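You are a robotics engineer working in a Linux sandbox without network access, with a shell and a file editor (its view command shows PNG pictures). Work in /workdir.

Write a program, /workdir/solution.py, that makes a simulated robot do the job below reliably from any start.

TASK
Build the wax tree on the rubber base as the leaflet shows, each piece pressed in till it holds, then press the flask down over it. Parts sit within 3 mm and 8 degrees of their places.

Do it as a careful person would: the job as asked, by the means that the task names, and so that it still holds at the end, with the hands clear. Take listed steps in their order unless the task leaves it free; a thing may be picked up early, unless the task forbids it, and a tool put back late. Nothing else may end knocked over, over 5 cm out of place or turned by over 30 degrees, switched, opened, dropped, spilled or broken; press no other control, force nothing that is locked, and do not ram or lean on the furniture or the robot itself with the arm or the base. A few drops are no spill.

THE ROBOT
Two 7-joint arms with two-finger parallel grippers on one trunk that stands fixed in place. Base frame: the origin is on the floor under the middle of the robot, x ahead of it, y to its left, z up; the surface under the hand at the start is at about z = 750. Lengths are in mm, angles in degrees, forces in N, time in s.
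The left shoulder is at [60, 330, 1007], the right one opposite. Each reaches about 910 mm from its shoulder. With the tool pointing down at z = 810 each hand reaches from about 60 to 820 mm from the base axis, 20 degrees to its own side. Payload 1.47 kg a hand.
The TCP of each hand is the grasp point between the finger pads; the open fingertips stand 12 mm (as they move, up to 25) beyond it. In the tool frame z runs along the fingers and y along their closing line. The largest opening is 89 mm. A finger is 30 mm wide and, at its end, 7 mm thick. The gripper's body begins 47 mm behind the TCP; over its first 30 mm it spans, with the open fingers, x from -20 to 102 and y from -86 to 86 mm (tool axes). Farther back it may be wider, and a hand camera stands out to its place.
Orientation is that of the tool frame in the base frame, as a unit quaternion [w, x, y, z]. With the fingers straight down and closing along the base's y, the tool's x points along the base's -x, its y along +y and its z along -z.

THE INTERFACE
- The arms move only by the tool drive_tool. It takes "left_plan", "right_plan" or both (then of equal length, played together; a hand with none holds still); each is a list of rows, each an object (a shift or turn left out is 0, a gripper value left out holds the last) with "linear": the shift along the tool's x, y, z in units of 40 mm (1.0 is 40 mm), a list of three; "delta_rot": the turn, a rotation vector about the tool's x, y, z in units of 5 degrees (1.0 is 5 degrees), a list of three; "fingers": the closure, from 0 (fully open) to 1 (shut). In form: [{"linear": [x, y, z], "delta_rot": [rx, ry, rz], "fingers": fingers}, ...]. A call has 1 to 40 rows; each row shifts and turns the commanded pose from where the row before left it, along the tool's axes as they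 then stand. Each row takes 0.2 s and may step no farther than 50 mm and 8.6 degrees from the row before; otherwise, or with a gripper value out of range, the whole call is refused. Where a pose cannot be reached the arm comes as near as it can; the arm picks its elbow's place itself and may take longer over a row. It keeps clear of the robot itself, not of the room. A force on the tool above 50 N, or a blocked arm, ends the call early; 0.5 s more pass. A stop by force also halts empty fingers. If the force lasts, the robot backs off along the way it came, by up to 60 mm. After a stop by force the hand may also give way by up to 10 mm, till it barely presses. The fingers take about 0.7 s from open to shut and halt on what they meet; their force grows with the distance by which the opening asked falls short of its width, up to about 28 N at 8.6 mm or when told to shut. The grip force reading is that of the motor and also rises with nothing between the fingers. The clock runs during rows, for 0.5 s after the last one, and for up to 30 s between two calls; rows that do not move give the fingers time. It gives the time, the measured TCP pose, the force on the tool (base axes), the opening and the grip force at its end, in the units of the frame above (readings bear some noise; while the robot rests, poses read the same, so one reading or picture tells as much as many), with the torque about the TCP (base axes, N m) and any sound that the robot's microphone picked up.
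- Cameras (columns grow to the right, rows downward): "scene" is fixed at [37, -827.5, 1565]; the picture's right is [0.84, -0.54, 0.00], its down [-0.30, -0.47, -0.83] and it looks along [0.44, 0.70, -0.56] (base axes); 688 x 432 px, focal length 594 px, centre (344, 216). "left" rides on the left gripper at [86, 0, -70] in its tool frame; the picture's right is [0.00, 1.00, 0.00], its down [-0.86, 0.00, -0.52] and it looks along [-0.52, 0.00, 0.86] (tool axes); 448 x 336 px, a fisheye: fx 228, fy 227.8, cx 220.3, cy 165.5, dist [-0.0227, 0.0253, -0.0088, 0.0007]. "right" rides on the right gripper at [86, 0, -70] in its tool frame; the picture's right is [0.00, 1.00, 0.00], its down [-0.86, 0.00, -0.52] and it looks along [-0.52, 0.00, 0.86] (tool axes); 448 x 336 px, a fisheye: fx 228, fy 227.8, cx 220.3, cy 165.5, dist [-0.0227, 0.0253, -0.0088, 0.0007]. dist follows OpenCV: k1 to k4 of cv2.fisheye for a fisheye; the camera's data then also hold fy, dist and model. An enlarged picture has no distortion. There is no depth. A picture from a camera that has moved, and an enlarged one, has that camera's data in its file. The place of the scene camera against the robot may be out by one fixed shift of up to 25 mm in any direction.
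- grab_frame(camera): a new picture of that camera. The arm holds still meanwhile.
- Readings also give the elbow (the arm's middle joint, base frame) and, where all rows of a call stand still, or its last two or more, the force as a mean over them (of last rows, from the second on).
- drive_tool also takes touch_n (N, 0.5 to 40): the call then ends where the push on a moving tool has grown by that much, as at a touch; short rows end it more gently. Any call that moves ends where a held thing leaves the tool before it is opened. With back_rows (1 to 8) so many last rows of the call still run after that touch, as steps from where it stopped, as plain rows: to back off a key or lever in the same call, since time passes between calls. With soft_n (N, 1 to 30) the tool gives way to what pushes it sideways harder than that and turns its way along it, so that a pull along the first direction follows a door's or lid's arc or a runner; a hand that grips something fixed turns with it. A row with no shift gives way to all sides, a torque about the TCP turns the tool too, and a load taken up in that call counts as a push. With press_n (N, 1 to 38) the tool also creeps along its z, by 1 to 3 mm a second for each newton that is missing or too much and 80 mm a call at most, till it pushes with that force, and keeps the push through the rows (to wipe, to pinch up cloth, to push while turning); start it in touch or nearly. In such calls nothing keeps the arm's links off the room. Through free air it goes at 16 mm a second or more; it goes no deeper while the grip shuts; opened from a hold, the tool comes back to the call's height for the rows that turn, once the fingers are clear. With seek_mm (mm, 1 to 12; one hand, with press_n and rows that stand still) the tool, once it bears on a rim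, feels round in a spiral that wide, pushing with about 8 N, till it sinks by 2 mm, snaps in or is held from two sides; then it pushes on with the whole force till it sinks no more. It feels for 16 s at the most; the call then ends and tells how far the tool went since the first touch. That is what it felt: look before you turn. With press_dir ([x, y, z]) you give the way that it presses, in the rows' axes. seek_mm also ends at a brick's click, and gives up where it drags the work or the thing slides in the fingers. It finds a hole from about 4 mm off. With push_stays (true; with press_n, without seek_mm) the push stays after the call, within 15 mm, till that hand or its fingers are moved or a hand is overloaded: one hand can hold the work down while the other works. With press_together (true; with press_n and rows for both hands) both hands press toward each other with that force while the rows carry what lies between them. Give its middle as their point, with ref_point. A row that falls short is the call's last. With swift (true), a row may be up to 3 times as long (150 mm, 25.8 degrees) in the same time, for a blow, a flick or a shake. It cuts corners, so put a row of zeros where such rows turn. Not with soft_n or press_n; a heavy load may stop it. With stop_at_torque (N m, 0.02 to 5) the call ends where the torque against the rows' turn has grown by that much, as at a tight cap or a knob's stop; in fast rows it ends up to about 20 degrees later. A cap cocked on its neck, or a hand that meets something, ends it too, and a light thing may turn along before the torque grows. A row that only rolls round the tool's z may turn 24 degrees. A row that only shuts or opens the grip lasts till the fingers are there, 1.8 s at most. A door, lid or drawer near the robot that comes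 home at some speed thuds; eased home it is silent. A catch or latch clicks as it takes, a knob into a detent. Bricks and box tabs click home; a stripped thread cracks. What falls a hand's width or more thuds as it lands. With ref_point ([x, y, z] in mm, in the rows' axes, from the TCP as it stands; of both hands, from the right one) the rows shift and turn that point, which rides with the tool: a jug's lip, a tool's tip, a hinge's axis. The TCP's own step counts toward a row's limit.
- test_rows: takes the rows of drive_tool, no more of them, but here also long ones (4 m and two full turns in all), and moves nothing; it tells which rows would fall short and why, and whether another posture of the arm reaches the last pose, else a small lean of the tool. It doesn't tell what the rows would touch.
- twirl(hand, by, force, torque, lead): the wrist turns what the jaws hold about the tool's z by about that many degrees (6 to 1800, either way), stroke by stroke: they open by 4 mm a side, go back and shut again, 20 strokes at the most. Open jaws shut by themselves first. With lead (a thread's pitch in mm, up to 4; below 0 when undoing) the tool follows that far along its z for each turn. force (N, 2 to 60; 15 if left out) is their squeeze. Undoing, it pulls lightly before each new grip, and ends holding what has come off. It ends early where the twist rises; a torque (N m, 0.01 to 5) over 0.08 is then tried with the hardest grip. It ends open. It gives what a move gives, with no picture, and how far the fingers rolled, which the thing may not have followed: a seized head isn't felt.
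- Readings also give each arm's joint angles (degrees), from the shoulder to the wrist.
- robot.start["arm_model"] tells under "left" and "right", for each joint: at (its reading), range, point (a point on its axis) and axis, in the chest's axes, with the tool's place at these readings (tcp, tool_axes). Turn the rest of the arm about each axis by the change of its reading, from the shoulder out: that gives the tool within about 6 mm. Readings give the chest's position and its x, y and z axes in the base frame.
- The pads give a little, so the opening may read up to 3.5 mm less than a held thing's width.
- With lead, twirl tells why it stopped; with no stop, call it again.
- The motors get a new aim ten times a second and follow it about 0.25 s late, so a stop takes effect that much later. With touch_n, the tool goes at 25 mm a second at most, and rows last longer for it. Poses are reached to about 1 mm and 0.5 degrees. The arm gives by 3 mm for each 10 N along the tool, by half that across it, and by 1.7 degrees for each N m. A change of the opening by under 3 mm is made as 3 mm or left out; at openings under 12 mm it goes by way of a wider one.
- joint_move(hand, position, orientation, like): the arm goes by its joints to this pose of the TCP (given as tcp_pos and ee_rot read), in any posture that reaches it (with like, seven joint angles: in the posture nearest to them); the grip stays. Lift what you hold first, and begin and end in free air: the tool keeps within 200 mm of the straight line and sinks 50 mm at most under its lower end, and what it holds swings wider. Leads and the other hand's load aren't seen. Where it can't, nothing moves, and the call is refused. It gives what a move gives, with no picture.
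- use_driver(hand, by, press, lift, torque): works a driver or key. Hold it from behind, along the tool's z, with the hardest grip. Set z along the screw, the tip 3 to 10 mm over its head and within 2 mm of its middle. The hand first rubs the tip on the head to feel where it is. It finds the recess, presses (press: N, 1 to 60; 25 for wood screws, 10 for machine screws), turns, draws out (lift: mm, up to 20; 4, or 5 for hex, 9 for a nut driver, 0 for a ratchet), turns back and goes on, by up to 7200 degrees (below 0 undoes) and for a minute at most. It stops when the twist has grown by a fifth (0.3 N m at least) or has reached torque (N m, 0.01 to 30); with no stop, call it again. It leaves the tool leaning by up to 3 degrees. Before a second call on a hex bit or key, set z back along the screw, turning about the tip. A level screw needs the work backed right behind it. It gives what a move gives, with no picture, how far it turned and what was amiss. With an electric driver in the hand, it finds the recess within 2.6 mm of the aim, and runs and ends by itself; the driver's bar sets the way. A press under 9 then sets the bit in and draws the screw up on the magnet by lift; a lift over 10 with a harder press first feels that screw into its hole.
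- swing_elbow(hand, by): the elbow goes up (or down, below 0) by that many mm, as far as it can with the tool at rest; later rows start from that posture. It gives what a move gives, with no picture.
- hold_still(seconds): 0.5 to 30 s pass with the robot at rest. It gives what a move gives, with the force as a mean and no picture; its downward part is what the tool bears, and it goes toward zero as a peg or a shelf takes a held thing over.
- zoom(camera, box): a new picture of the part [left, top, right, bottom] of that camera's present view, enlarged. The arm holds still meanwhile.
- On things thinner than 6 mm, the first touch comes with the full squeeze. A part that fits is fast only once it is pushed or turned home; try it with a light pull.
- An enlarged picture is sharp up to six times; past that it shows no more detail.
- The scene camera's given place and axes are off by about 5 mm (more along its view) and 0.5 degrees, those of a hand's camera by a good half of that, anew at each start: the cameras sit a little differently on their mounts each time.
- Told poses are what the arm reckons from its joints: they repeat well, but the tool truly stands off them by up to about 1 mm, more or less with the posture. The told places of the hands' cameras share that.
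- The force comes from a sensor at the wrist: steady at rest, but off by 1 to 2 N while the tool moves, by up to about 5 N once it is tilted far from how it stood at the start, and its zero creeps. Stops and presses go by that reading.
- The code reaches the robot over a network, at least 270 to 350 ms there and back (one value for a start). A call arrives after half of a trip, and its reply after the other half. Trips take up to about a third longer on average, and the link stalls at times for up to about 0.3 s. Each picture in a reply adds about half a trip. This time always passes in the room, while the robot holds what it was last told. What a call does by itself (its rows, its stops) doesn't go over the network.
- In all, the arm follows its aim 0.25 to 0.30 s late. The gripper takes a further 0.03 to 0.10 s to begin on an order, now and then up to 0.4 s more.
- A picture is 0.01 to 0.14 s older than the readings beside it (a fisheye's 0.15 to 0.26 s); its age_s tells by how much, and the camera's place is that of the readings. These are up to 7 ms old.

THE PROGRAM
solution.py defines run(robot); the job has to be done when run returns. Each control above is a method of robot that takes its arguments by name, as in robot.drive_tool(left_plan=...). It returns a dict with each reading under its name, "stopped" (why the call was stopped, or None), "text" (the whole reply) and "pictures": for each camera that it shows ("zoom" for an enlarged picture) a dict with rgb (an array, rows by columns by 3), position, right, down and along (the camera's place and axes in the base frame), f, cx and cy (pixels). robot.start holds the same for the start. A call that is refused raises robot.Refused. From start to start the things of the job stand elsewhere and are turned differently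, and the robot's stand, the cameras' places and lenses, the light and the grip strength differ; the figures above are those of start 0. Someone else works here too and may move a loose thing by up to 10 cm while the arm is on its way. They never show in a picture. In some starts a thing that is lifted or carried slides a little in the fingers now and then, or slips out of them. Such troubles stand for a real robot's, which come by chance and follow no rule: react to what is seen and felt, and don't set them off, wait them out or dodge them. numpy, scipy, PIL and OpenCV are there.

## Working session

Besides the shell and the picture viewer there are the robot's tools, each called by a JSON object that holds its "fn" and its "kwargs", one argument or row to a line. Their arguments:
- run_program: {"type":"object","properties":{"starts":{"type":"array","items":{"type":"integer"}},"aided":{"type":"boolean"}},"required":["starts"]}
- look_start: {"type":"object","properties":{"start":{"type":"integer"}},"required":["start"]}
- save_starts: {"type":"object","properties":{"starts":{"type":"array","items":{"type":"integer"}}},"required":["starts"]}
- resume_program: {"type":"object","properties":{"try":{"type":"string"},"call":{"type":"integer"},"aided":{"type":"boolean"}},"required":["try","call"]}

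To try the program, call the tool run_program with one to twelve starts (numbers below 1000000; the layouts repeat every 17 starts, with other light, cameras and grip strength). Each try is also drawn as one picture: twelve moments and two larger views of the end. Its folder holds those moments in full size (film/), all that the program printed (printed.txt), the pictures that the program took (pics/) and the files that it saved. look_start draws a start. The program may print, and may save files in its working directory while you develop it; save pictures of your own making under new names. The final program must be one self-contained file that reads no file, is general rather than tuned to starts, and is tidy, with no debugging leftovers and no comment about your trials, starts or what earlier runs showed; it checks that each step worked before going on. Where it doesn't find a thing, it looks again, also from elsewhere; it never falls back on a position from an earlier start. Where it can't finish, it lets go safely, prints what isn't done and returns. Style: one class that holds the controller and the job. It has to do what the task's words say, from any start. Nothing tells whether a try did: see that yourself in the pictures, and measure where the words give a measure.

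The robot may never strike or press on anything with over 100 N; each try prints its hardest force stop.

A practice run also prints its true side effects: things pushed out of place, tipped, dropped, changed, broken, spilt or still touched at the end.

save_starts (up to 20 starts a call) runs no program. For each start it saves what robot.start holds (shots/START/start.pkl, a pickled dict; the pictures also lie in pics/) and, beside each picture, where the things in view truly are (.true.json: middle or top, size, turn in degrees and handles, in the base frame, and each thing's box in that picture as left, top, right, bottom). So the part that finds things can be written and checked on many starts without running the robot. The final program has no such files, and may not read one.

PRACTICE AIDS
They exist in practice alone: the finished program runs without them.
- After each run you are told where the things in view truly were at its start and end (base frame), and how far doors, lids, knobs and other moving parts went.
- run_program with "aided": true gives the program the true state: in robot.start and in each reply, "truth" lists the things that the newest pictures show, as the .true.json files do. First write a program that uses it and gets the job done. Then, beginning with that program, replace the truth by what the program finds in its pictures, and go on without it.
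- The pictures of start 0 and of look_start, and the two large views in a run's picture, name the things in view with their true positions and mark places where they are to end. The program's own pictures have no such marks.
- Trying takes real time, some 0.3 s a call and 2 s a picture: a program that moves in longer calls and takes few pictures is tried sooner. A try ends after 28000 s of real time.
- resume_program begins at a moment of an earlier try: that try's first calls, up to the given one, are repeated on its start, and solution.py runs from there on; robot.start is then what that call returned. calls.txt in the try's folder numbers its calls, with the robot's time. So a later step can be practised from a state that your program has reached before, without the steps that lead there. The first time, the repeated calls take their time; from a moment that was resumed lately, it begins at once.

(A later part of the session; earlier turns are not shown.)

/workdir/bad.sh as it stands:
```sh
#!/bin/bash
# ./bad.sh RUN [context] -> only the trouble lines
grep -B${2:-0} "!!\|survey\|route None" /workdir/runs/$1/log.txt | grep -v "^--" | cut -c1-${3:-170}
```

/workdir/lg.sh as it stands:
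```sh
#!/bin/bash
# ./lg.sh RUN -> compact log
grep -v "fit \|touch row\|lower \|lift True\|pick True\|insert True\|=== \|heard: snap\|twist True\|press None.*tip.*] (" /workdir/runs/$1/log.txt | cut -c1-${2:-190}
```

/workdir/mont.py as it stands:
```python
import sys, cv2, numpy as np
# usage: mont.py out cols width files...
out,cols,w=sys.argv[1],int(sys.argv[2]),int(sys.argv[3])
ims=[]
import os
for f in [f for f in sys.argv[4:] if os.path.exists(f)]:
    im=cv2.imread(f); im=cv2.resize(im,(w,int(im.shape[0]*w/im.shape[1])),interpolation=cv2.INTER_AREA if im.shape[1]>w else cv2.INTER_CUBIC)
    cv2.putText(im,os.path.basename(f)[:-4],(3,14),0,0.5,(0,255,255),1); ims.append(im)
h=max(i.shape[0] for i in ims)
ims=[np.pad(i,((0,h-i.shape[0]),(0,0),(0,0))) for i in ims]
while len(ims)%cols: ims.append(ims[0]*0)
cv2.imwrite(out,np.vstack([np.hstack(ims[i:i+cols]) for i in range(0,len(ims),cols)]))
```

{"fn": "run_program", "kwargs": {
  "starts": [30,31,32,33,34,35]
}}

```text
start 30: the program ran to its end; ended at 1967 s after 973 calls; force stops 0; side effects: none; picture: runs/042_start30/film.png
truly, at the start (base frame, mm): rubber sprue base middle [655.0, 221.0, 762.0], turned 94.0 degrees; wax stem middle [684.0, 131.0, 756.0], turned 131.0 degrees; red wax tier middle [623.0, 387.0, 792.0], turned -10.0 degrees; wax band middle [535.0, 74.0, 772.0], turned -90.0 degrees; wax band middle [575.0, 26.0, 772.0], turned -90.0 degrees; wax band middle [615.0, 74.0, 772.0], turned -90.0 degrees; wax band middle [655.0, 26.0, 772.0], turned -90.0 degrees; wax band middle [695.0, 74.0, 772.0], turned -90.0 degrees; yellow wax tier middle [739.0, 353.0, 780.0], turned 55.0 degrees; wax signet middle [556.0, 175.0, 753.0], turned 124.0 degrees; wax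 signet middle [702.0, -142.0, 753.0], turned 1.0 degrees; wax signet middle [702.0, -47.0, 753.0], turned 170.0 degrees; wax signet middle [748.0, 201.0, 753.0], turned 84.0 degrees; wax signet middle [469.0, 117.0, 753.0], turned 120.0 degrees; wax dome middle [501.0, 233.0, 754.0], turned 6.0 degrees; perforated flask middle [545.0, -95.0, 794.0], turned 33.0 degrees
truly, at the end (base frame, mm): rubber sprue base middle [661.0, 221.0, 762.0], turned 95.0 degrees; wax stem middle [661.0, 221.0, 778.0], turned 64.0 degrees; red wax tier middle [661.0, 224.0, 816.0], turned -17.0 degrees; wax band middle [688.0, 222.0, 811.0], turned 91.0 degrees; wax band middle [669.0, 247.0, 811.0], turned 92.0 degrees; wax band middle [669.0, 196.0, 811.0], turned -92.0 degrees; wax band middle [639.0, 205.0, 811.0], turned 84.0 degrees; yellow wax tier middle [658.0, 223.0, 857.0], turned 55.0 degrees; wax signet middle [668.0, 247.0, 859.0], turned 95.0 degrees; wax signet middle [639.0, 205.0, 859.0], turned 91.0 degrees; wax signet middle [669.0, 196.0, 859.0], turned 88.0 degrees; wax signet middle [638.0, 237.0, 859.0], turned 93.0 degrees; wax signet middle [688.0, 222.0, 859.0], turned 90.0 degrees; wax dome middle [661.0, 221.0, 890.0], turned 90.0 degrees; perforated flask middle [661.0, 221.0, 833.0], turned 108.0 degrees; tier board middle [614.0, 409.0, 760.0], turned -115.0 degrees
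The tree is built and the flask is pressed down over it.

start 31: the program ran to its end; ended at 2023 s after 1040 calls; force stops 1, the hardest at 50 N; side effects: none; picture: runs/042_start31/film.png
truly, at the start (base frame, mm): rubber sprue base middle [648.0, 147.0, 762.0], turned -90.0 degrees; wax stem middle [734.0, 234.0, 756.0], turned 75.0 degrees; red wax tier middle [631.0, 419.0, 785.0], turned -75.0 degrees; wax band middle [480.0, 53.0, 772.0], turned -91.0 degrees; wax band middle [519.0, 4.0, 772.0], turned -91.0 degrees; wax band middle [560.0, 51.0, 772.0], turned -91.0 degrees; wax band middle [599.0, 3.0, 772.0], turned -91.0 degrees; wax band middle [640.0, 50.0, 772.0], turned -91.0 degrees; yellow wax tier middle [479.0, 178.0, 773.0], turned 131.0 degrees; wax signet middle [407.0, 14.0, 753.0], turned 65.0 degrees; wax signet middle [399.0, 137.0, 753.0], turned 81.0 degrees; wax signet middle [708.0, -105.0, 753.0], turned 169.0 degrees; wax signet middle [552.0, -95.0, 755.0], turned 140.0 degrees; wax signet middle [646.0, -76.0, 753.0], turned 57.0 degrees; wax dome middle [683.0, 286.0, 754.0], turned -65.0 degrees; perforated flask middle [503.0, -168.0, 794.0], turned 141.0 degrees
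truly, at the end (base frame, mm): rubber sprue base middle [651.0, 147.0, 762.0], turned -91.0 degrees; wax stem middle [651.0, 147.0, 778.0], turned 99.0 degrees; red wax tier middle [653.0, 146.0, 816.0], turned -93.0 degrees; wax band middle [628.0, 132.0, 811.0], turned -96.0 degrees; wax band middle [660.0, 172.0, 811.0], turned -90.0 degrees; wax band middle [678.0, 145.0, 811.0], turned 87.0 degrees; wax band middle [658.0, 121.0, 811.0], turned -94.0 degrees; wax band middle [630.0, 164.0, 811.0], turned 89.0 degrees; yellow wax tier middle [649.0, 145.0, 857.0], turned 124.0 degrees; wax signet middle [660.0, 172.0, 859.0], turned -88.0 degrees; wax signet middle [678.0, 146.0, 859.0], turned -92.0 degrees; wax signet middle [630.0, 163.0, 859.0], turned 88.0 degrees; wax signet middle [628.0, 132.0, 859.0], turned 87.0 degrees; wax signet middle [658.0, 121.0, 859.0], turned 86.0 degrees; wax dome middle [651.0, 147.0, 890.0], turned 88.0 degrees; perforated flask middle [651.0, 147.0, 833.0], turned -51.0 degrees
The tree is built and the flask is pressed down over it.

start 32: the program ran to its end; ended at 176 s after 87 calls; force stops 0; side effects: none; picture: runs/042_start32/film.png
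truly, at the start (base frame, mm): rubber sprue base middle [377.0, 83.0, 762.0], turned -158.0 degrees; wax stem middle [662.0, 105.0, 756.0], turned 82.0 degrees; red wax tier middle [504.0, 150.0, 778.0], turned -93.0 degrees; wax band middle [353.0, -25.0, 772.0], turned -90.0 degrees; wax band middle [393.0, -73.0, 772.0], turned -90.0 degrees; wax band middle [433.0, -25.0, 772.0], turned -90.0 degrees; wax band middle [473.0, -73.0, 772.0], turned -90.0 degrees; wax band middle [513.0, -25.0, 772.0], turned -90.0 degrees; yellow wax tier middle [310.0, 267.0, 773.0], turned -31.0 degrees; wax signet middle [376.0, -188.0, 753.0], turned 30.0 degrees; wax signet middle [514.0, 64.0, 753.0], turned -56.0 degrees; wax signet middle [461.0, -178.0, 753.0], turned 86.0 degrees; wax signet middle [640.0, -19.0, 753.0], turned -141.0 degrees; wax signet middle [603.0, 178.0, 753.0], turned 108.0 degrees; wax dome middle [642.0, 245.0, 754.0], turned 89.0 degrees; perforated flask middle [605.0, -233.0, 794.0], turned 24.0 degrees
truly, at the end (base frame, mm): rubber sprue base middle [377.0, 83.0, 762.0], turned -158.0 degrees; wax stem middle [709.0, 54.0, 757.0], turned 0.0 degrees; red wax tier middle [504.0, 150.0, 778.0], turned -93.0 degrees; wax band middle [353.0, -25.0, 772.0], turned -90.0 degrees; wax band middle [393.0, -73.0, 772.0], turned -90.0 degrees; wax band middle [433.0, -25.0, 772.0], turned -90.0 degrees; wax band middle [473.0, -73.0, 772.0], turned -90.0 degrees; wax band middle [513.0, -25.0, 772.0], turned -90.0 degrees; yellow wax tier middle [310.0, 267.0, 773.0], turned -31.0 degrees; wax signet middle [376.0, -188.0, 753.0], turned 30.0 degrees; wax signet middle [514.0, 64.0, 753.0], turned -56.0 degrees; wax signet middle [461.0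, -178.0, 753.0], turned 86.0 degrees; wax signet middle [640.0, -19.0, 753.0], turned -141.0 degrees; wax signet middle [603.0, 178.0, 753.0], turned 108.0 degrees; wax dome middle [642.0, 245.0, 754.0], turned 89.0 degrees; perforated flask middle [605.0, -233.0, 794.0], turned 24.0 degrees

start 33: the program ran to its end; ended at 1208 s after 562 calls; force stops 0; side effects: none; picture: runs/042_start33/film.png
truly, at the start (base frame, mm): rubber sprue base middle [602.0, 124.0, 762.0], turned -171.0 degrees; wax stem middle [417.0, 192.0, 756.0], turned 114.0 degrees; red wax tier middle [555.0, 377.0, 784.0], turned 114.0 degrees; wax band middle [485.0, -26.0, 772.0], turned -90.0 degrees; wax band middle [525.0, -74.0, 772.0], turned -90.0 degrees; wax band middle [565.0, -26.0, 772.0], turned -90.0 degrees; wax band middle [605.0, -74.0, 772.0], turned -90.0 degrees; wax band middle [645.0, -26.0, 772.0], turned -90.0 degrees; yellow wax tier middle [594.0, 230.0, 781.0], turned -168.0 degrees; wax signet middle [450.0, -141.0, 753.0], turned 166.0 degrees; wax signet middle [423.0, 101.0, 753.0], turned 4.0 degrees; wax signet middle [420.0, 0.0, 753.0], turned -20.0 degrees; wax signet middle [494.0, 81.0, 753.0], turned -21.0 degrees; wax signet middle [478.0, 204.0, 753.0], turned 92.0 degrees; wax dome middle [573.0, -137.0, 754.0], turned -165.0 degrees; perforated flask middle [694.0, -229.0, 794.0], turned 30.0 degrees
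truly, at the end (base frame, mm): rubber sprue base middle [605.0, 122.0, 762.0], turned -171.0 degrees; wax stem middle [605.0, 122.0, 778.0], turned -101.0 degrees; red wax tier middle [603.0, 124.0, 816.0], turned 52.0 degrees; wax band middle [632.0, 122.0, 811.0], turned 89.0 degrees; wax band middle [614.0, 148.0, 811.0], turned -90.0 degrees; wax band middle [475.0, -2.0, 762.0], turned -18.0 degrees; wax band middle [584.0, 139.0, 811.0], turned 90.0 degrees; wax band middle [613.0, 97.0, 811.0], turned 88.0 degrees; yellow wax tier middle [594.0, 230.0, 781.0], turned -168.0 degrees; wax signet middle [450.0, -141.0, 753.0], turned 166.0 degrees; wax signet middle [423.0, 101.0, 753.0], turned 4.0 degrees; wax signet middle [420.0, 0.0, 753.0], turned -20.0 degrees; wax signet middle [494.0, 81.0, 753.0], turned -21.0 degrees; wax signet middle [478.0, 204.0, 753.0], turned 92.0 degrees; wax dome middle [573.0, -137.0, 754.0], turned -165.0 degrees; perforated flask middle [694.0, -229.0, 794.0], turned 30.0 degrees

start 34: the program ran to its end; ended at 1783 s after 895 calls; force stops 0; side effects: none; picture: runs/042_start34/film.png
truly, at the start (base frame, mm): rubber sprue base middle [449.0, 167.0, 762.0], turned -129.0 degrees; wax stem middle [558.0, 143.0, 756.0], turned -123.0 degrees; red wax tier middle [628.0, 395.0, 792.0], turned -129.0 degrees; wax band middle [435.0, 24.0, 772.0], turned -90.0 degrees; wax band middle [475.0, -24.0, 772.0], turned -90.0 degrees; wax band middle [515.0, 24.0, 772.0], turned -90.0 degrees; wax band middle [555.0, -24.0, 772.0], turned -90.0 degrees; wax band middle [595.0, 24.0, 772.0], turned -90.0 degrees; yellow wax tier middle [668.0, 202.0, 773.0], turned -43.0 degrees; wax signet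 middle [691.0, 111.0, 753.0], turned -30.0 degrees; wax signet middle [378.0, 341.0, 753.0], turned 105.0 degrees; wax signet middle [695.0, 44.0, 753.0], turned 95.0 degrees; wax signet middle [397.0, -51.0, 753.0], turned -148.0 degrees; wax signet middle [577.0, 215.0, 753.0], turned 152.0 degrees; wax dome middle [511.0, -55.0, 754.0], turned -112.0 degrees; perforated flask middle [614.0, -151.0, 794.0], turned 53.0 degrees
truly, at the end (base frame, mm): rubber sprue base middle [454.0, 165.0, 762.0], turned -130.0 degrees; wax stem middle [454.0, 165.0, 778.0], turned -162.0 degrees; red wax tier middle [455.0, 163.0, 816.0], turned -165.0 degrees; wax band middle [464.0, 190.0, 811.0], turned 90.0 degrees; wax band middle [433.0, 182.0, 811.0], turned 89.0 degrees; wax band middle [481.0, 164.0, 811.0], turned -93.0 degrees; wax band middle [432.0, 150.0, 811.0], turned -94.0 degrees; wax band middle [461.0, 139.0, 811.0], turned -96.0 degrees; yellow wax tier middle [455.0, 168.0, 857.0], turned -21.0 degrees; wax signet middle [461.0, 139.0, 859.0], turned 86.0 degrees; wax signet middle [432.0, 151.0, 859.0], turned 86.0 degrees; wax signet middle [433.0, 182.0, 859.0], turned 86.0 degrees; wax signet middle [464.0, 190.0, 859.0], turned 87.0 degrees; wax signet middle [481.0, 164.0, 859.0], turned -92.0 degrees; wax dome middle [454.0, 165.0, 890.0], turned 86.0 degrees; perforated flask middle [454.0, 165.0, 833.0], turned 178.0 degrees
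The tree is built and the flask is pressed down over it.

start 35: the program ran to its end; ended at 1833 s after 878 calls; force stops 0; side effects: none; picture: runs/042_start35/film.png
truly, at the start (base frame, mm): rubber sprue base middle [613.0, 169.0, 762.0], turned -175.0 degrees; wax stem middle [457.0, 143.0, 756.0], turned 16.0 degrees; red wax tier middle [544.0, 441.0, 785.0], turned -12.0 degrees; wax band middle [485.0, 24.0, 772.0], turned -90.0 degrees; wax band middle [525.0, -24.0, 772.0], turned -90.0 degrees; wax band middle [565.0, 24.0, 772.0], turned -90.0 degrees; wax band middle [605.0, -24.0, 772.0], turned -90.0 degrees; wax band middle [645.0, 24.0, 772.0], turned -90.0 degrees; yellow wax tier middle [691.0, 422.0, 773.0], turned -85.0 degrees; wax signet middle [542.0, -68.0, 753.0], turned 125.0 degrees; wax signet middle [420.0, 0.0, 753.0], turned 148.0 degrees; wax signet middle [622.0, 81.0, 753.0], turned -172.0 degrees; wax signet middle [501.0, -143.0, 753.0], turned -3.0 degrees; wax signet middle [595.0, -178.0, 753.0], turned 14.0 degrees; wax dome middle [510.0, 146.0, 754.0], turned -5.0 degrees; perforated flask middle [674.0, -183.0, 794.0], turned -179.0 degrees
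truly, at the end (base frame, mm): rubber sprue base middle [618.0, 166.0, 762.0], turned -174.0 degrees; wax stem middle [618.0, 166.0, 778.0], turned 62.0 degrees; red wax tier middle [619.0, 169.0, 816.0], turned -25.0 degrees; wax band middle [645.0, 163.0, 811.0], turned 83.0 degrees; wax band middle [623.0, 140.0, 811.0], turned -98.0 degrees; wax band middle [629.0, 191.0, 811.0], turned -93.0 degrees; wax band middle [598.0, 185.0, 811.0], turned -93.0 degrees; wax band middle [594.0, 153.0, 811.0], turned -98.0 degrees; yellow wax tier middle [621.0, 166.0, 857.0], turned -97.0 degrees; wax signet middle [629.0, 191.0, 859.0], turned 84.0 degrees; wax signet middle [598.0, 185.0, 859.0], turned 84.0 degrees; wax signet middle [645.0, 163.0, 859.0], turned 82.0 degrees; wax signet middle [623.0, 140.0, 859.0], turned 79.0 degrees; wax signet middle [594.0, 153.0, 859.0], turned 82.0 degrees; wax dome middle [618.0, 166.0, 890.0], turned 82.0 degrees; perforated flask middle [618.0, 166.0, 833.0], turned 174.0 degrees
The tree is built and the flask is pressed down over it.
```

```bash
cd /workdir; for s in 30 31 32 33 34 35; do echo "=== $s"; ./bad.sh 042_start$s 0 200; done
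```

```text
=== 30
[72 139] survey None missing 0 wall 638 front 787 (157s)
[240 481]  !! REFUSED joint_move it found no way there; nothing moved
[727 1419]  pick !! False r [ 701.3 -146.6  820.6] o27.5 F[-0.5 -0.7 -1. ] (9s)
[727 1419] move !! False r [ 701.3 -146.6  820.6] o27.5 F[-0.5 -0.7 -1. ] (9s)
[739 1442]  pick !! False r [ 702.2 -147.   822.6] o27.5 F[-0.6 -0.7 -1.4] (6s)
[739 1442] move !! False r [ 702.2 -147.   822.6] o27.5 F[-0.6 -0.7 -1.4] (6s)
[963 1951]   !! stopped drive_tool stopped in row 5 (left hand): the held thing left the tool; the commanded pose is now the measured one
=== 31
[38 53] survey None missing 0 wall 586 front 752 (101s)
[137 252]  press None l [651.2 145.  834.5] o12.8 F[-9.8  3.8 32. ] tip[ 7.2 -0.5 37.1] !! no snap (4s)
[140 256] move !! False l [638.  145.7 837.7] o16.4 F[-0.4 -0.2 -0.3] (33s)
[181 337]   GRIP !! lost m0.00 [0. 0. 0. 0. 0. 0.]
[181 337]  insert !! False l [675.5 142.8 867.4] o4.8 F[-0.4  0.   0.1] (18s)
[193 367]   GRIP !! lost m0.00 [0. 0. 0. 0. 0. 0.]
[193 367]  insert !! False l [676.6 143.4 868.3] o4.8 F[-0.4  0.  -0.2] (16s)
[205 399]   GRIP !! lost m0.00 [0. 0. 0. 0. 0. 0.]
[205 399]  insert !! False l [675.5 145.7 867.6] o4.8 F[-0.7  0.1 -0.3] (17s)
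[217 432]   GRIP !! lost m0.00 [0. 0. 0. 0. 0. 0.]
[217 432]  insert !! False l [676.2 143.9 868.1] o4.8 F[-0.6  0.  -0.2] (17s)
[218 438] move !! False l [675.9 143.6 893.4] o4.8 F[-0.6  0.  -0.1] (93s)
[462 905]  insert !! False r [601.9 131.  827.7] o20.4 F[-0.1  0.3  0.2] (16s)
[631 1224]   GRIP !! lost m0.08 [0. 0. 0. 0. 0. 0.]
[631 1224]  insert !! False l [650.7 188.5 894.2] o8.8 F[-1.1 -0.3  0.6] (15s)
[631 1224]  lift !! False l [650.7 188.5 894.2] o8.8 F[-1.1 -0.3  0.6] (0s)
[631 1224] move !! False l [650.7 188.5 894.2] o8.8 F[-1.1 -0.3  0.6] (24s)
[722 1393]   !! stopped drive_tool stopped in row 7 (left hand): the force on the tool passed its limit at 50 N (the readings are from after the stop); the commanded pose is now the measured one
[722 1393]  drag !! False l [557.6 -84.6 848.6] o0.0 F[-0.5  0.7  2.8] (9s)
[722 1393] move !! False l [557.6 -84.6 848.6] o0.0 F[-0.5  0.7  2.8] (9s)
[867 1678]   !! REFUSED joint_move it found no way there; nothing moved
[1030 2008]   !! stopped drive_tool stopped in row 4 (left hand): the held thing left the tool; the commanded pose is now the measured one
=== 32
[38 59] survey None missing 0 wall 536 front 668 (109s)
[51 114]  pick !! False l [656.3  71.4 817.2] o19.2 F[ 0.5 -0.4 -0.1] (5s)
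[51 114] move !! False l [656.3  71.4 817.2] o19.2 F[ 0.5 -0.4 -0.1] (5s)
[57 124] route None stem (0s)
[61 131] route None stem (0s)
[65 136] route None stem (1s)
[69 143] route None stem (1s)
[73 151] route None stem (1s)
[77 157] route None stem (1s)
[82 167] route None stem (0s)
[87 175] route None stem (0s)
[87 175] !! ERROR snags
=== 33
[38 58] survey None missing 0 wall 536 front 693 (106s)
[233 462]   GRIP !! lost m0.00 [0. 0. 0. 0. 0. 0.]
[233 462]  insert !! False l [612.5  94.7 867.9] o4.8 F[-0.6  0.1  0.3] (18s)
[245 494]   GRIP !! lost m0.00 [0. 0. 0. 0. 0. 0.]
[245 494]  insert !! False l [612.2  94.1 868.6] o4.8 F[-0.7  0.3  0.1] (17s)
[257 524]   GRIP !! lost m0.05 [0. 0. 0. 0. 0. 0.]
[257 524]  insert !! False l [611.4  93.2 867.7] o4.8 F[-0.5  0.1  0.1] (15s)
[269 554]   GRIP !! lost m0.00 [0. 0. 0. 0. 0. 0.]
[269 554]  insert !! False l [611.5  92.8 867.9] o4.8 F[-0.5  0.2 -0.3] (15s)
[270 560] move !! False l [611.5  93.2 893.2] o4.8 F[-0.4  0.2 -0.1] (93s)
[343 723]  insert !! False l [580.1 141.4 867.5] o5.5 F[-0.5  0.3  0.3] (20s)
[347 736] move !! False l [580.2 141.8 892.4] o5.5 F[-0.6  0.2  0.1] (36s)
[380 814]  pick !! False r [523.9  57.4 822.9] o27.5 F[-1.   0.  -0.5] (7s)
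[380 814] move !! False r [523.9  57.4 822.9] o27.5 F[-1.   0.  -0.5] (7s)
[409 879]  pick !! False r [ 536.3 -176.7  809.3] o27.5 F[-0.9  0.  -0.6] (7s)
[409 879] move !! False r [ 536.3 -176.7  809.3] o27.5 F[-0.9  0.  -0.6] (7s)
[425 914]  pick !! False r [523.   60.8 823.8] o27.5 F[-0.7 -0.1 -0.3] (6s)
[425 914] move !! False r [523.   60.8 823.8] o27.5 F[-0.7 -0.1 -0.3] (6s)
[438 941]  pick !! False r [ 535.2 -176.6  822.1] o27.5 F[-0.8  0.  -0.3] (6s)
[438 941] move !! False r [ 535.2 -176.6  822.1] o27.5 F[-0.8  0.  -0.3] (6s)
[467 1006]  pick !! False r [504.1  24.7 809.2] o27.5 F[-0.8  0.  -0.4] (8s)
[467 1006] move !! False r [504.1  24.7 809.2] o27.5 F[-0.8  0.  -0.4] (8s)
[550 1181]  pick !! False l [483.9  -9.8 845.8] o12.8 F[-0.3  0.1  0. ] (6s)
[550 1181] move !! False l [483.9  -9.8 845.8] o12.8 F[-0.3  0.1  0. ] (6s)
[562 1207]  pick !! False r [470.8  13.8 819.3] o27.3 F[-0.9 -0.1 -0.2] (7s)
[562 1207] move !! False r [470.8  13.8 819.3] o27.3 F[-0.9 -0.1 -0.2] (7s)
[562 1207] !! ERROR snags
=== 34
[38 57] survey None missing 0 wall 586 front 700 (109s)
[51 113]  pick !! False l [577.6 172.3 817.7] o19.7 F[0.1 0.1 0.4] (5s)
[51 113] move !! False l [577.6 172.3 817.7] o19.7 F[0.1 0.1 0.4] (5s)
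[314 636]    !! REFUSED joint_move it found no way there; nothing moved
[885 1767]   !! stopped drive_tool stopped in row 2 (left hand): the held thing left the tool; the commanded pose is now the measured one
=== 35
[38 57] survey None missing 0 wall 586 front 736 (103s)
[198 400]    !! REFUSED joint_move it found no way there; nothing moved
[218 439]  !! REFUSED joint_move it found no way there; nothing moved
[489 1001]  lift !! False l [423.4   2.6 800.6] o9.4 F[-0.8  0.7  0.2] (2s)
[489 1001] move !! False l [423.4   2.6 800.6] o9.4 F[-0.8  0.7  0.2] (10s)
[867 1818]   !! stopped drive_tool stopped in row 5 (left hand): the held thing left the tool; the commanded pose is now the measured one
```

```bash
cd /workdir; ./lg.sh 042_start30 170 | grep -n "band\|tier" | head -40; ls runs/042_start30/ | grep -v "^o0\|state" ; ls runs/042_start30/film; grep -o '"name": "tier board"[^}]*' shots/13/pics/*.true.json | head -2
```

```text
16:[161 333] locate  red tier [622.2 384.8 792.5] tilt 1 s0.77 m0.99 (3s)
17:[161 333] route  red tier home 2 grasps left room 5.0 6.0 ease 17 z[ 0.  0. -1.] take[ -42   38   43  102  -33   53 -131] put[ -22   41   42   91  -31   59 -129] (1s)
21:[206 415] locate  band [535.3  74.  771.9] tilt 2 s0.93 m1.00 (5s)
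22:[206 415] route  band home 3 grasps left room 3.5 0.9 ease 25 z[-0. -0. -1.] take[ 28  26   0 110  -1  44 -59] put[ 10  38   0  83   0  57 -82] (1s)
27:[248 495] locate  band [574.7  26.6 771.9] tilt 0 s0.93 m1.00 (6s)
28:[248 495] route  band home 4 grasps left room 3.5 5.1 ease 25 z[-0. -0. -1.] take[ 30  36   0  94   0  49 -59] put[ 7 34  0 90  0 55 95] (1s)
32:[288 575] locate  band [615.   74.7 771.9] tilt 0 s0.92 m1.00 (5s)
33:[288 575] route  band home 5 grasps left room 3.5 5.1 ease 25 z[-0.  0. -1.] take[ 25  38   0  90   0  50 -64] put[ 12  36   0  87   0  56 -80] (1s)
37:[328 652] locate  band [656.5  26.6 771.9] tilt 0 s0.93 m1.00 (5s)
38:[328 652] route  band home 6 grasps left room 3.5 3.5 ease 25 z[ 0. -0. -1.] take[ 27  50   0  69   0  60 -62] put[ 8 29  0 98  0 51 95] (1s)
42:[371 730] locate  band [695.5  75.  771.9] tilt 1 s0.91 m1.00 (5s)
43:[371 730] route  band home 7 grasps left room 3.5 3.5 ease 25 z[-0. -0. -1.] take[ 21  54   0  62   0  63 110] put[ 12  30   0  97   0  52 -83] (1s)
47:[417 812] locate  yellow tier [740.9 353.  777.5] tilt 16 s0.87 m0.97 (5s)
48:[417 812] route  yellow tier home 8 grasps left room 4.9 6.0 ease 25 z[ 0.2 -0.2 -1. ] take[ -1  54   0  61  -1  64 -35] put[  8  22   0 106  10  38 -35] (1s)
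calls.txt
film
film.png
log.txt
log2.txt
pics
printed.txt
solution.py
00_0s.png
01_39s.png
02_124s.png
03_200s.png
04_317s.png
05_442s.png
06_685s.png
07_950s.png
08_1178s.png
09_1376s.png
10_1693s.png
11_1967s.png
```

View /workdir/runs/042_start30/film.png

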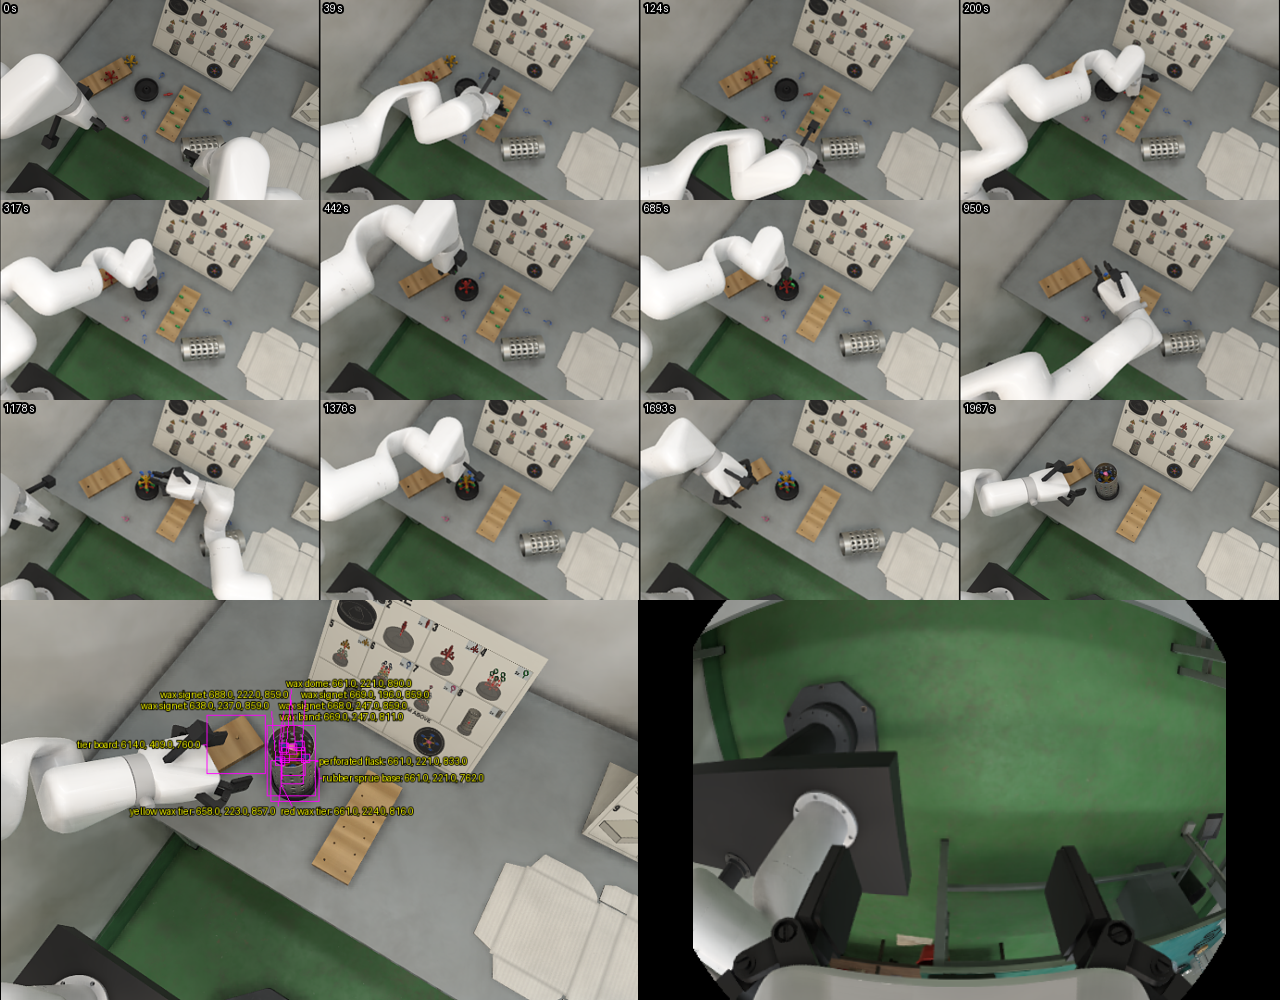

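```bash
cd /workdir; cat runs/042_start32/log.txt | cut -c1-200 | head -24; cat sh.sh; ls runs/042_start32/pics | tail -22 | tr '\n' ' '; python3 mont.py v/m.jpg 3 500 $(ls runs/042_start32/pics/*zoom.png | tail -12 | head -6)
```

```text
[38 59] survey None missing 0 wall 536 front 668 (109s)
[38 59] === part 0 base
[42 94] locate  base [376.4  83.7 762. ] tilt 0 s1.00 m1.00 (8s)
[42 94] === part 1 stem
[46 101] locate  stem [661.7 107.1 756.3] tilt 90 s0.89 m0.97 (3s)
[46 101] route  stem seat 1 grasps left room 2.2 2.8 ease 17 z[ 0.   0.8 -0.5] take[ 31  59  -1  60 -28  76 -55] put[ 91  52 -43  96  -2  88 137] (2s)
[51 114]   fit sight_thing | m0.00 n118 s-59 0.0 0.0 0.0 0.0 0.0 0.0
[51 114]  pick !! False l [656.3  71.4 817.2] o19.2 F[ 0.5 -0.4 -0.1] (5s)
[51 114] move !! False l [656.3  71.4 817.2] o19.2 F[ 0.5 -0.4 -0.1] (5s)
[51 114] recover None l [656.3  71.4 817.2] o19.2 F[ 0.5 -0.4 -0.1] (0s)
[51 114] === part 1 stem
[57 124] locate  stem [710.4  54.1 756.3] tilt 90 s0.89 m1.00 (5s)
[57 124] route None stem (0s)
[57 124] === part 1 stem
[61 131] locate  stem [710.3  54.9 756.3] tilt 90 s0.90 m0.97 (3s)
[61 131] route None stem (0s)
[61 131] === part 1 stem
[65 136] locate  stem [710.4  54.7 756.3] tilt 90 s0.90 m1.00 (3s)
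[65 136] route None stem (1s)
[65 136] === part 1 stem
[69 143] locate  stem [709.6  55.6 756.3] tilt 90 s0.90 m1.00 (4s)
[69 143] route None stem (1s)
[69 143] === part 1 stem
[73 151] locate  stem [710.3  54.7 756.4] tilt 91 s0.89 m1.00 (3s)
#!/bin/bash
# ./sh.sh RUN cols width call... -> v/m.jpg
cd /workdir; r=$1; c=$2; w=$3; shift 3; f=""; for n in "$@"; do f="$f $(printf runs/$r/o%04d.jpg $n)"; done; python3 mont.py v/m.jpg $c $w $f
052_zoom.json 052_zoom.png 057_zoom.json 057_zoom.png 064_zoom.json 064_zoom.png 071_zoom.json 071_zoom.png 076_zoom.json 076_zoom.png 081_zoom.json 081_zoom.png 086_zoom.json 086_zoom.png 091_zoom.json 091_zoom.png 095_zoom.json 095_zoom.png 101_zoom.json 101_zoom.png 107_zoom.json 107_zoom.png 
```

View /workdir/v/m.jpg

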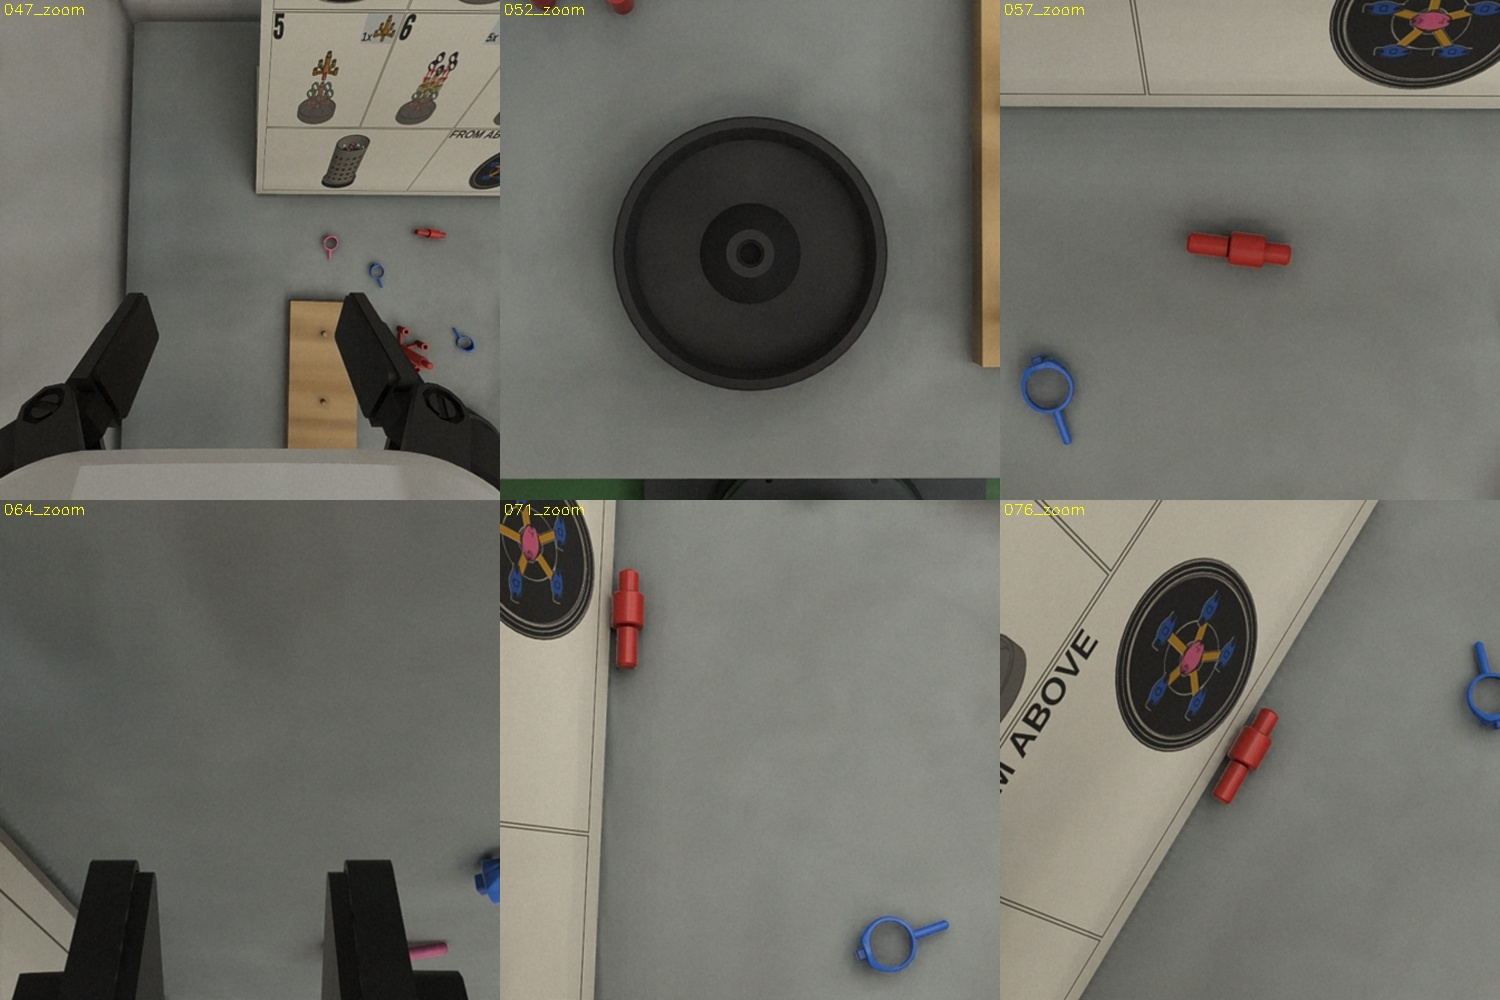

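```bash
cd /workdir; awk -F'[][ ]' '$2>=222 && $2<=380' runs/042_start33/log.txt | cut -c1-190 | grep -v "tree_stays\|watch" | head -70; ./sh.sh 042_start33 4 400 232 233 244 245 256 257 268 269
```

```text
[222 435]   fit sight_thing | m0.75 n190 s118 0.2 -0.1 -0.5 0.9 -0.4 0.1
[224 439]  pick True l [564.7 -31.  800.4] o5.9 F[-0.6  0.   0.3] (5s)
[225 441]  lift True l [565.2 -31.2 825.3] o5.9 F[-0.7  0.1  0.3] (1s)
[233 462]   fit sight_up | m0.86 n1345 s1136 0.2 -0.5 -0.0 0.1 0.0 0.5 | m0.00 n97 s-48 0.0 0.0 0.0 0.0 0.0 -0.0
[233 462]   GRIP !! lost m0.00 [0. 0. 0. 0. 0. 0.]
[233 462]  insert !! False l [612.5  94.7 867.9] o4.8 F[-0.6  0.1  0.3] (18s)
[234 469]  lift True l [612.4  95.1 893.1] o4.8 F[-0.3  0.1  0. ] (3s)
[245 494]   fit sight_up | m0.84 n1336 s1111 0.2 -0.3 0.1 0.1 0.0 0.6 | m0.00 n97 s-48 0.0 0.0 0.0 -0.0 0.0 -0.0
[245 494]   GRIP !! lost m0.00 [0. 0. 0. 0. 0. 0.]
[245 494]  insert !! False l [612.2  94.1 868.6] o4.8 F[-0.7  0.3  0.1] (17s)
[246 500]  lift True l [612.2  94.  893.5] o4.8 F[-0.5  0.2 -0.1] (2s)
[257 524]   fit sight_up | m0.87 n1392 s1174 0.2 -0.3 -0.1 0.1 0.0 0.6 | m0.05 n66 s-28 1.5 -0.0 -0.2 1.3 5.6 0.0
[257 524]   GRIP !! lost m0.05 [0. 0. 0. 0. 0. 0.]
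[257 524]  insert !! False l [611.4  93.2 867.7] o4.8 F[-0.5  0.1  0.1] (15s)
[258 530]  lift True l [611.   93.5 893.3] o4.8 F[-0.5  0.3  0.1] (3s)
[269 554]   fit sight_up | m0.85 n1340 s1127 0.3 -0.3 -0.1 0.1 -0.0 0.7 | m0.00 n99 s-50 0.0 0.0 0.0 0.0 -0.0 -0.0
[269 554]   GRIP !! lost m0.00 [0. 0. 0. 0. 0. 0.]
[269 554]  insert !! False l [611.5  92.8 867.9] o4.8 F[-0.5  0.2 -0.3] (15s)
[270 560]  lift True l [611.5  93.2 893.2] o4.8 F[-0.4  0.2 -0.1] (3s)
[270 560] move !! False l [611.5  93.2 893.2] o4.8 F[-0.4  0.2 -0.1] (93s)
[278 587]    touch row 36
[278 587]   lower True l [ 523.3 -196.4  774.8] o4.8 F[-0.3  0.4  0.2] tip[ -80.  -324.3  -19.8] (4s)
[280 591]  set_down True l [ 524.7 -195.6  804.3] o12.8 F[-0.4  0.3 -0.2] (14s)
[280 591] recover None l [ 524.7 -195.6  804.3] o12.8 F[-0.4  0.3 -0.2] (18s)
[280 591] === part 5 band
[285 598] locate  band [644.6 -26.9 771.9] tilt 0 s0.92 m1.00 (3s)
[285 598] route  band home 5 grasps left room 3.5 5.2 ease 25 z[ 0.  0. -1.] take[ 31  53   0  63   0  62 -59] put[ 23  32   0  93   0  53 112] (1s)
[290 608]   fit sight_thing | m0.93 n169 s151 1.0 0.4 -1.5 -2.1 -1.5 -1.6
[292 612]   fit sight_thing | m0.95 n191 s178 -0.0 -0.3 -0.6 -0.6 -0.0 -0.2
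[294 615]  pick True l [644.1 -21.  800.4] o5.9 F[-0.9 -0.1  0.4] (5s)
[295 618]  lift True l [644.5 -20.3 825.2] o5.9 F[-0.4  0.2  0.1] (2s)
[303 640]   fit sight_up | m0.85 n1346 s1116 0.1 -0.3 -0.0 0.1 0.0 0.7 | m0.62 n96 s56 -0.6 -0.0 -0.8 0.2 0.9 -0.0
[306 644]   fit sight_up | m0.80 n1410 s1100 -0.3 -0.2 -0.0 0.2 0.0 0.4 | m0.55 n106 s62 -0.2 -0.0 0.2 0.3 0.4 0.0
[309 647]   fit sight_up | m0.79 n1393 s1022 -0.0 0.3 -0.1 0.2 0.1 -0.1 | m0.43 n113 s53 0.0 -0.0 0.0 -0.0 0.9 0.0
[309 647]   GRIP True m0.43 [ 0.4  0.   0.  -0.   0.9  0. ]
[311 657]   lower False l [611.6  93.5 839.6] o5.9 F[-1.1  0.3  3.2] tip[  8.1 -26.1  44.9] (2s)
[313 657]   fit sight_up | m0.75 n1455 s994 0.3 -0.4 0.1 0.3 0.0 -0.1 | m0.44 n79 s30 -0.0 0.0 -0.3 0.5 -0.8 -0.0
[313 657]   GRIP True m0.44 [-0.4 -0.2 -0.3  0.5 -0.8 -0. ]
[313 657]   sits True l [611.9  93.2 839.7] o5.9 F[-1.1  0.3  3.2] tip[  7.9 -26.2  45.1] (0s)
[313 657]  insert True l [611.9  93.2 839.7] o5.9 F[-1.1  0.3  3.2] (39s)
[314 664]   heard: snap 15.0 [('heard', 'snap')]
[314 664]  press None l [614.1  91.7 836.8] o5.9 F[-4.1  1.9 14.7] tip[  9.9 -26.3  42.3] (4s)
[317 669]  fit sight_thing | m0.79 n702 s484 0.7 0.2 -0.1 0.1 -0.0 1.3 | m0.72 n145 s84 1.4 0.2 -0.1 -0.7 0.4 2.5
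[317 669] move True l [612.7  91.6 856. ] o12.8 F[-0.6  0.   0. ] (53s)
[317 669] === part 6 band
[325 684] locate  band [605.4 -74.  771.9] tilt 0 s0.91 m1.00 (5s)
[325 684] route  band home 6 grasps left room 3.5 3.5 ease 25 z[-0.  0. -1.] take[ 36  51   0  67   0  60 -53] put[ 19  24   0 106   0  49 -69] (1s)
[330 696]   fit sight_thing | m0.89 n176 s148 0.2 -0.2 -4.3 -3.8 -1.1 -2.1
[332 699]   fit sight_thing | m0.99 n229 s224 -0.5 -0.0 -0.3 -1.9 0.6 1.9
[334 703]  pick True l [604.5 -68.3 800.5] o5.9 F[-0.5  0.3 -0.1] (6s)
[335 705]  lift True l [604.7 -68.3 824.9] o5.9 F[-0.1  0.4  0. ] (1s)
[343 723]   fit sight_up | m0.87 n1489 s1246 2.7 0.2 -0.2 -0.1 0.1 0.2 | m0.17 n60 s-15 -2.2 0.0 -2.4 -0.0 0.4 0.0
[343 723]   GRIP True m0.17 [ -4.6   0.5 -19.3  -1.   -1.3   0. ]
[343 723]  insert !! False l [580.1 141.4 867.5] o5.5 F[-0.5  0.3  0.3] (20s)
[344 730]  lift True l [580.2 142.1 892.6] o5.5 F[-0.6  0.1  0. ] (4s)
[347 736] move !! False l [580.2 141.8 892.4] o5.5 F[-0.6  0.2  0.1] (36s)
[352 749]    touch row 12
[352 749]   lower True l [537.   41.5 777.4] o5.5 F[-0.2 -0.2  0.3] tip[-67.6 -82.8   2.4] (2s)
[354 752]  set_down True l [535.6  44.6 807.2] o12.8 F[-0.4  0.  -0.1] (10s)
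[354 752] recover None l [535.6  44.6 807.2] o12.8 F[-0.4  0.  -0.1] (10s)
[354 752] === part 6 band
[359 760] locate  band [537.1  52.9 758.2] tilt 68 s0.93 m1.00 (3s)
[359 760] route  band drag left [-39.9  -3.2  -0. ] (0s)
[364 777]   lower False l [556.3  61.2 789.7] o0.0 F[-0.4  0.1  0. ] (2s)
[366 783]  drag True l [517.6  57.4 820.8] o0.0 F[-0.3  0.4  0.1] (6s)
[366 783] move True l [517.6  57.4 820.8] o0.0 F[-0.3  0.4  0.1] (6s)
[366 783] === part 6 band
[371 790] locate  band [527.9  51.8 753. ] tilt 86 s0.89 m0.99 (3s)
[371 790] route  band seat 6 grasps right room 3.7 6.0 ease 13 z[ 1.  -0.  -0.1] take[ 39  39   0  93   0  46 -81] put[  26   59   40  100 -137   92  138] (4s)
[378 808]   fit sight_thing | m0.90 n294 s249 0.6 -2.7 -1.2 -0.0 -1.9 -0.2
```

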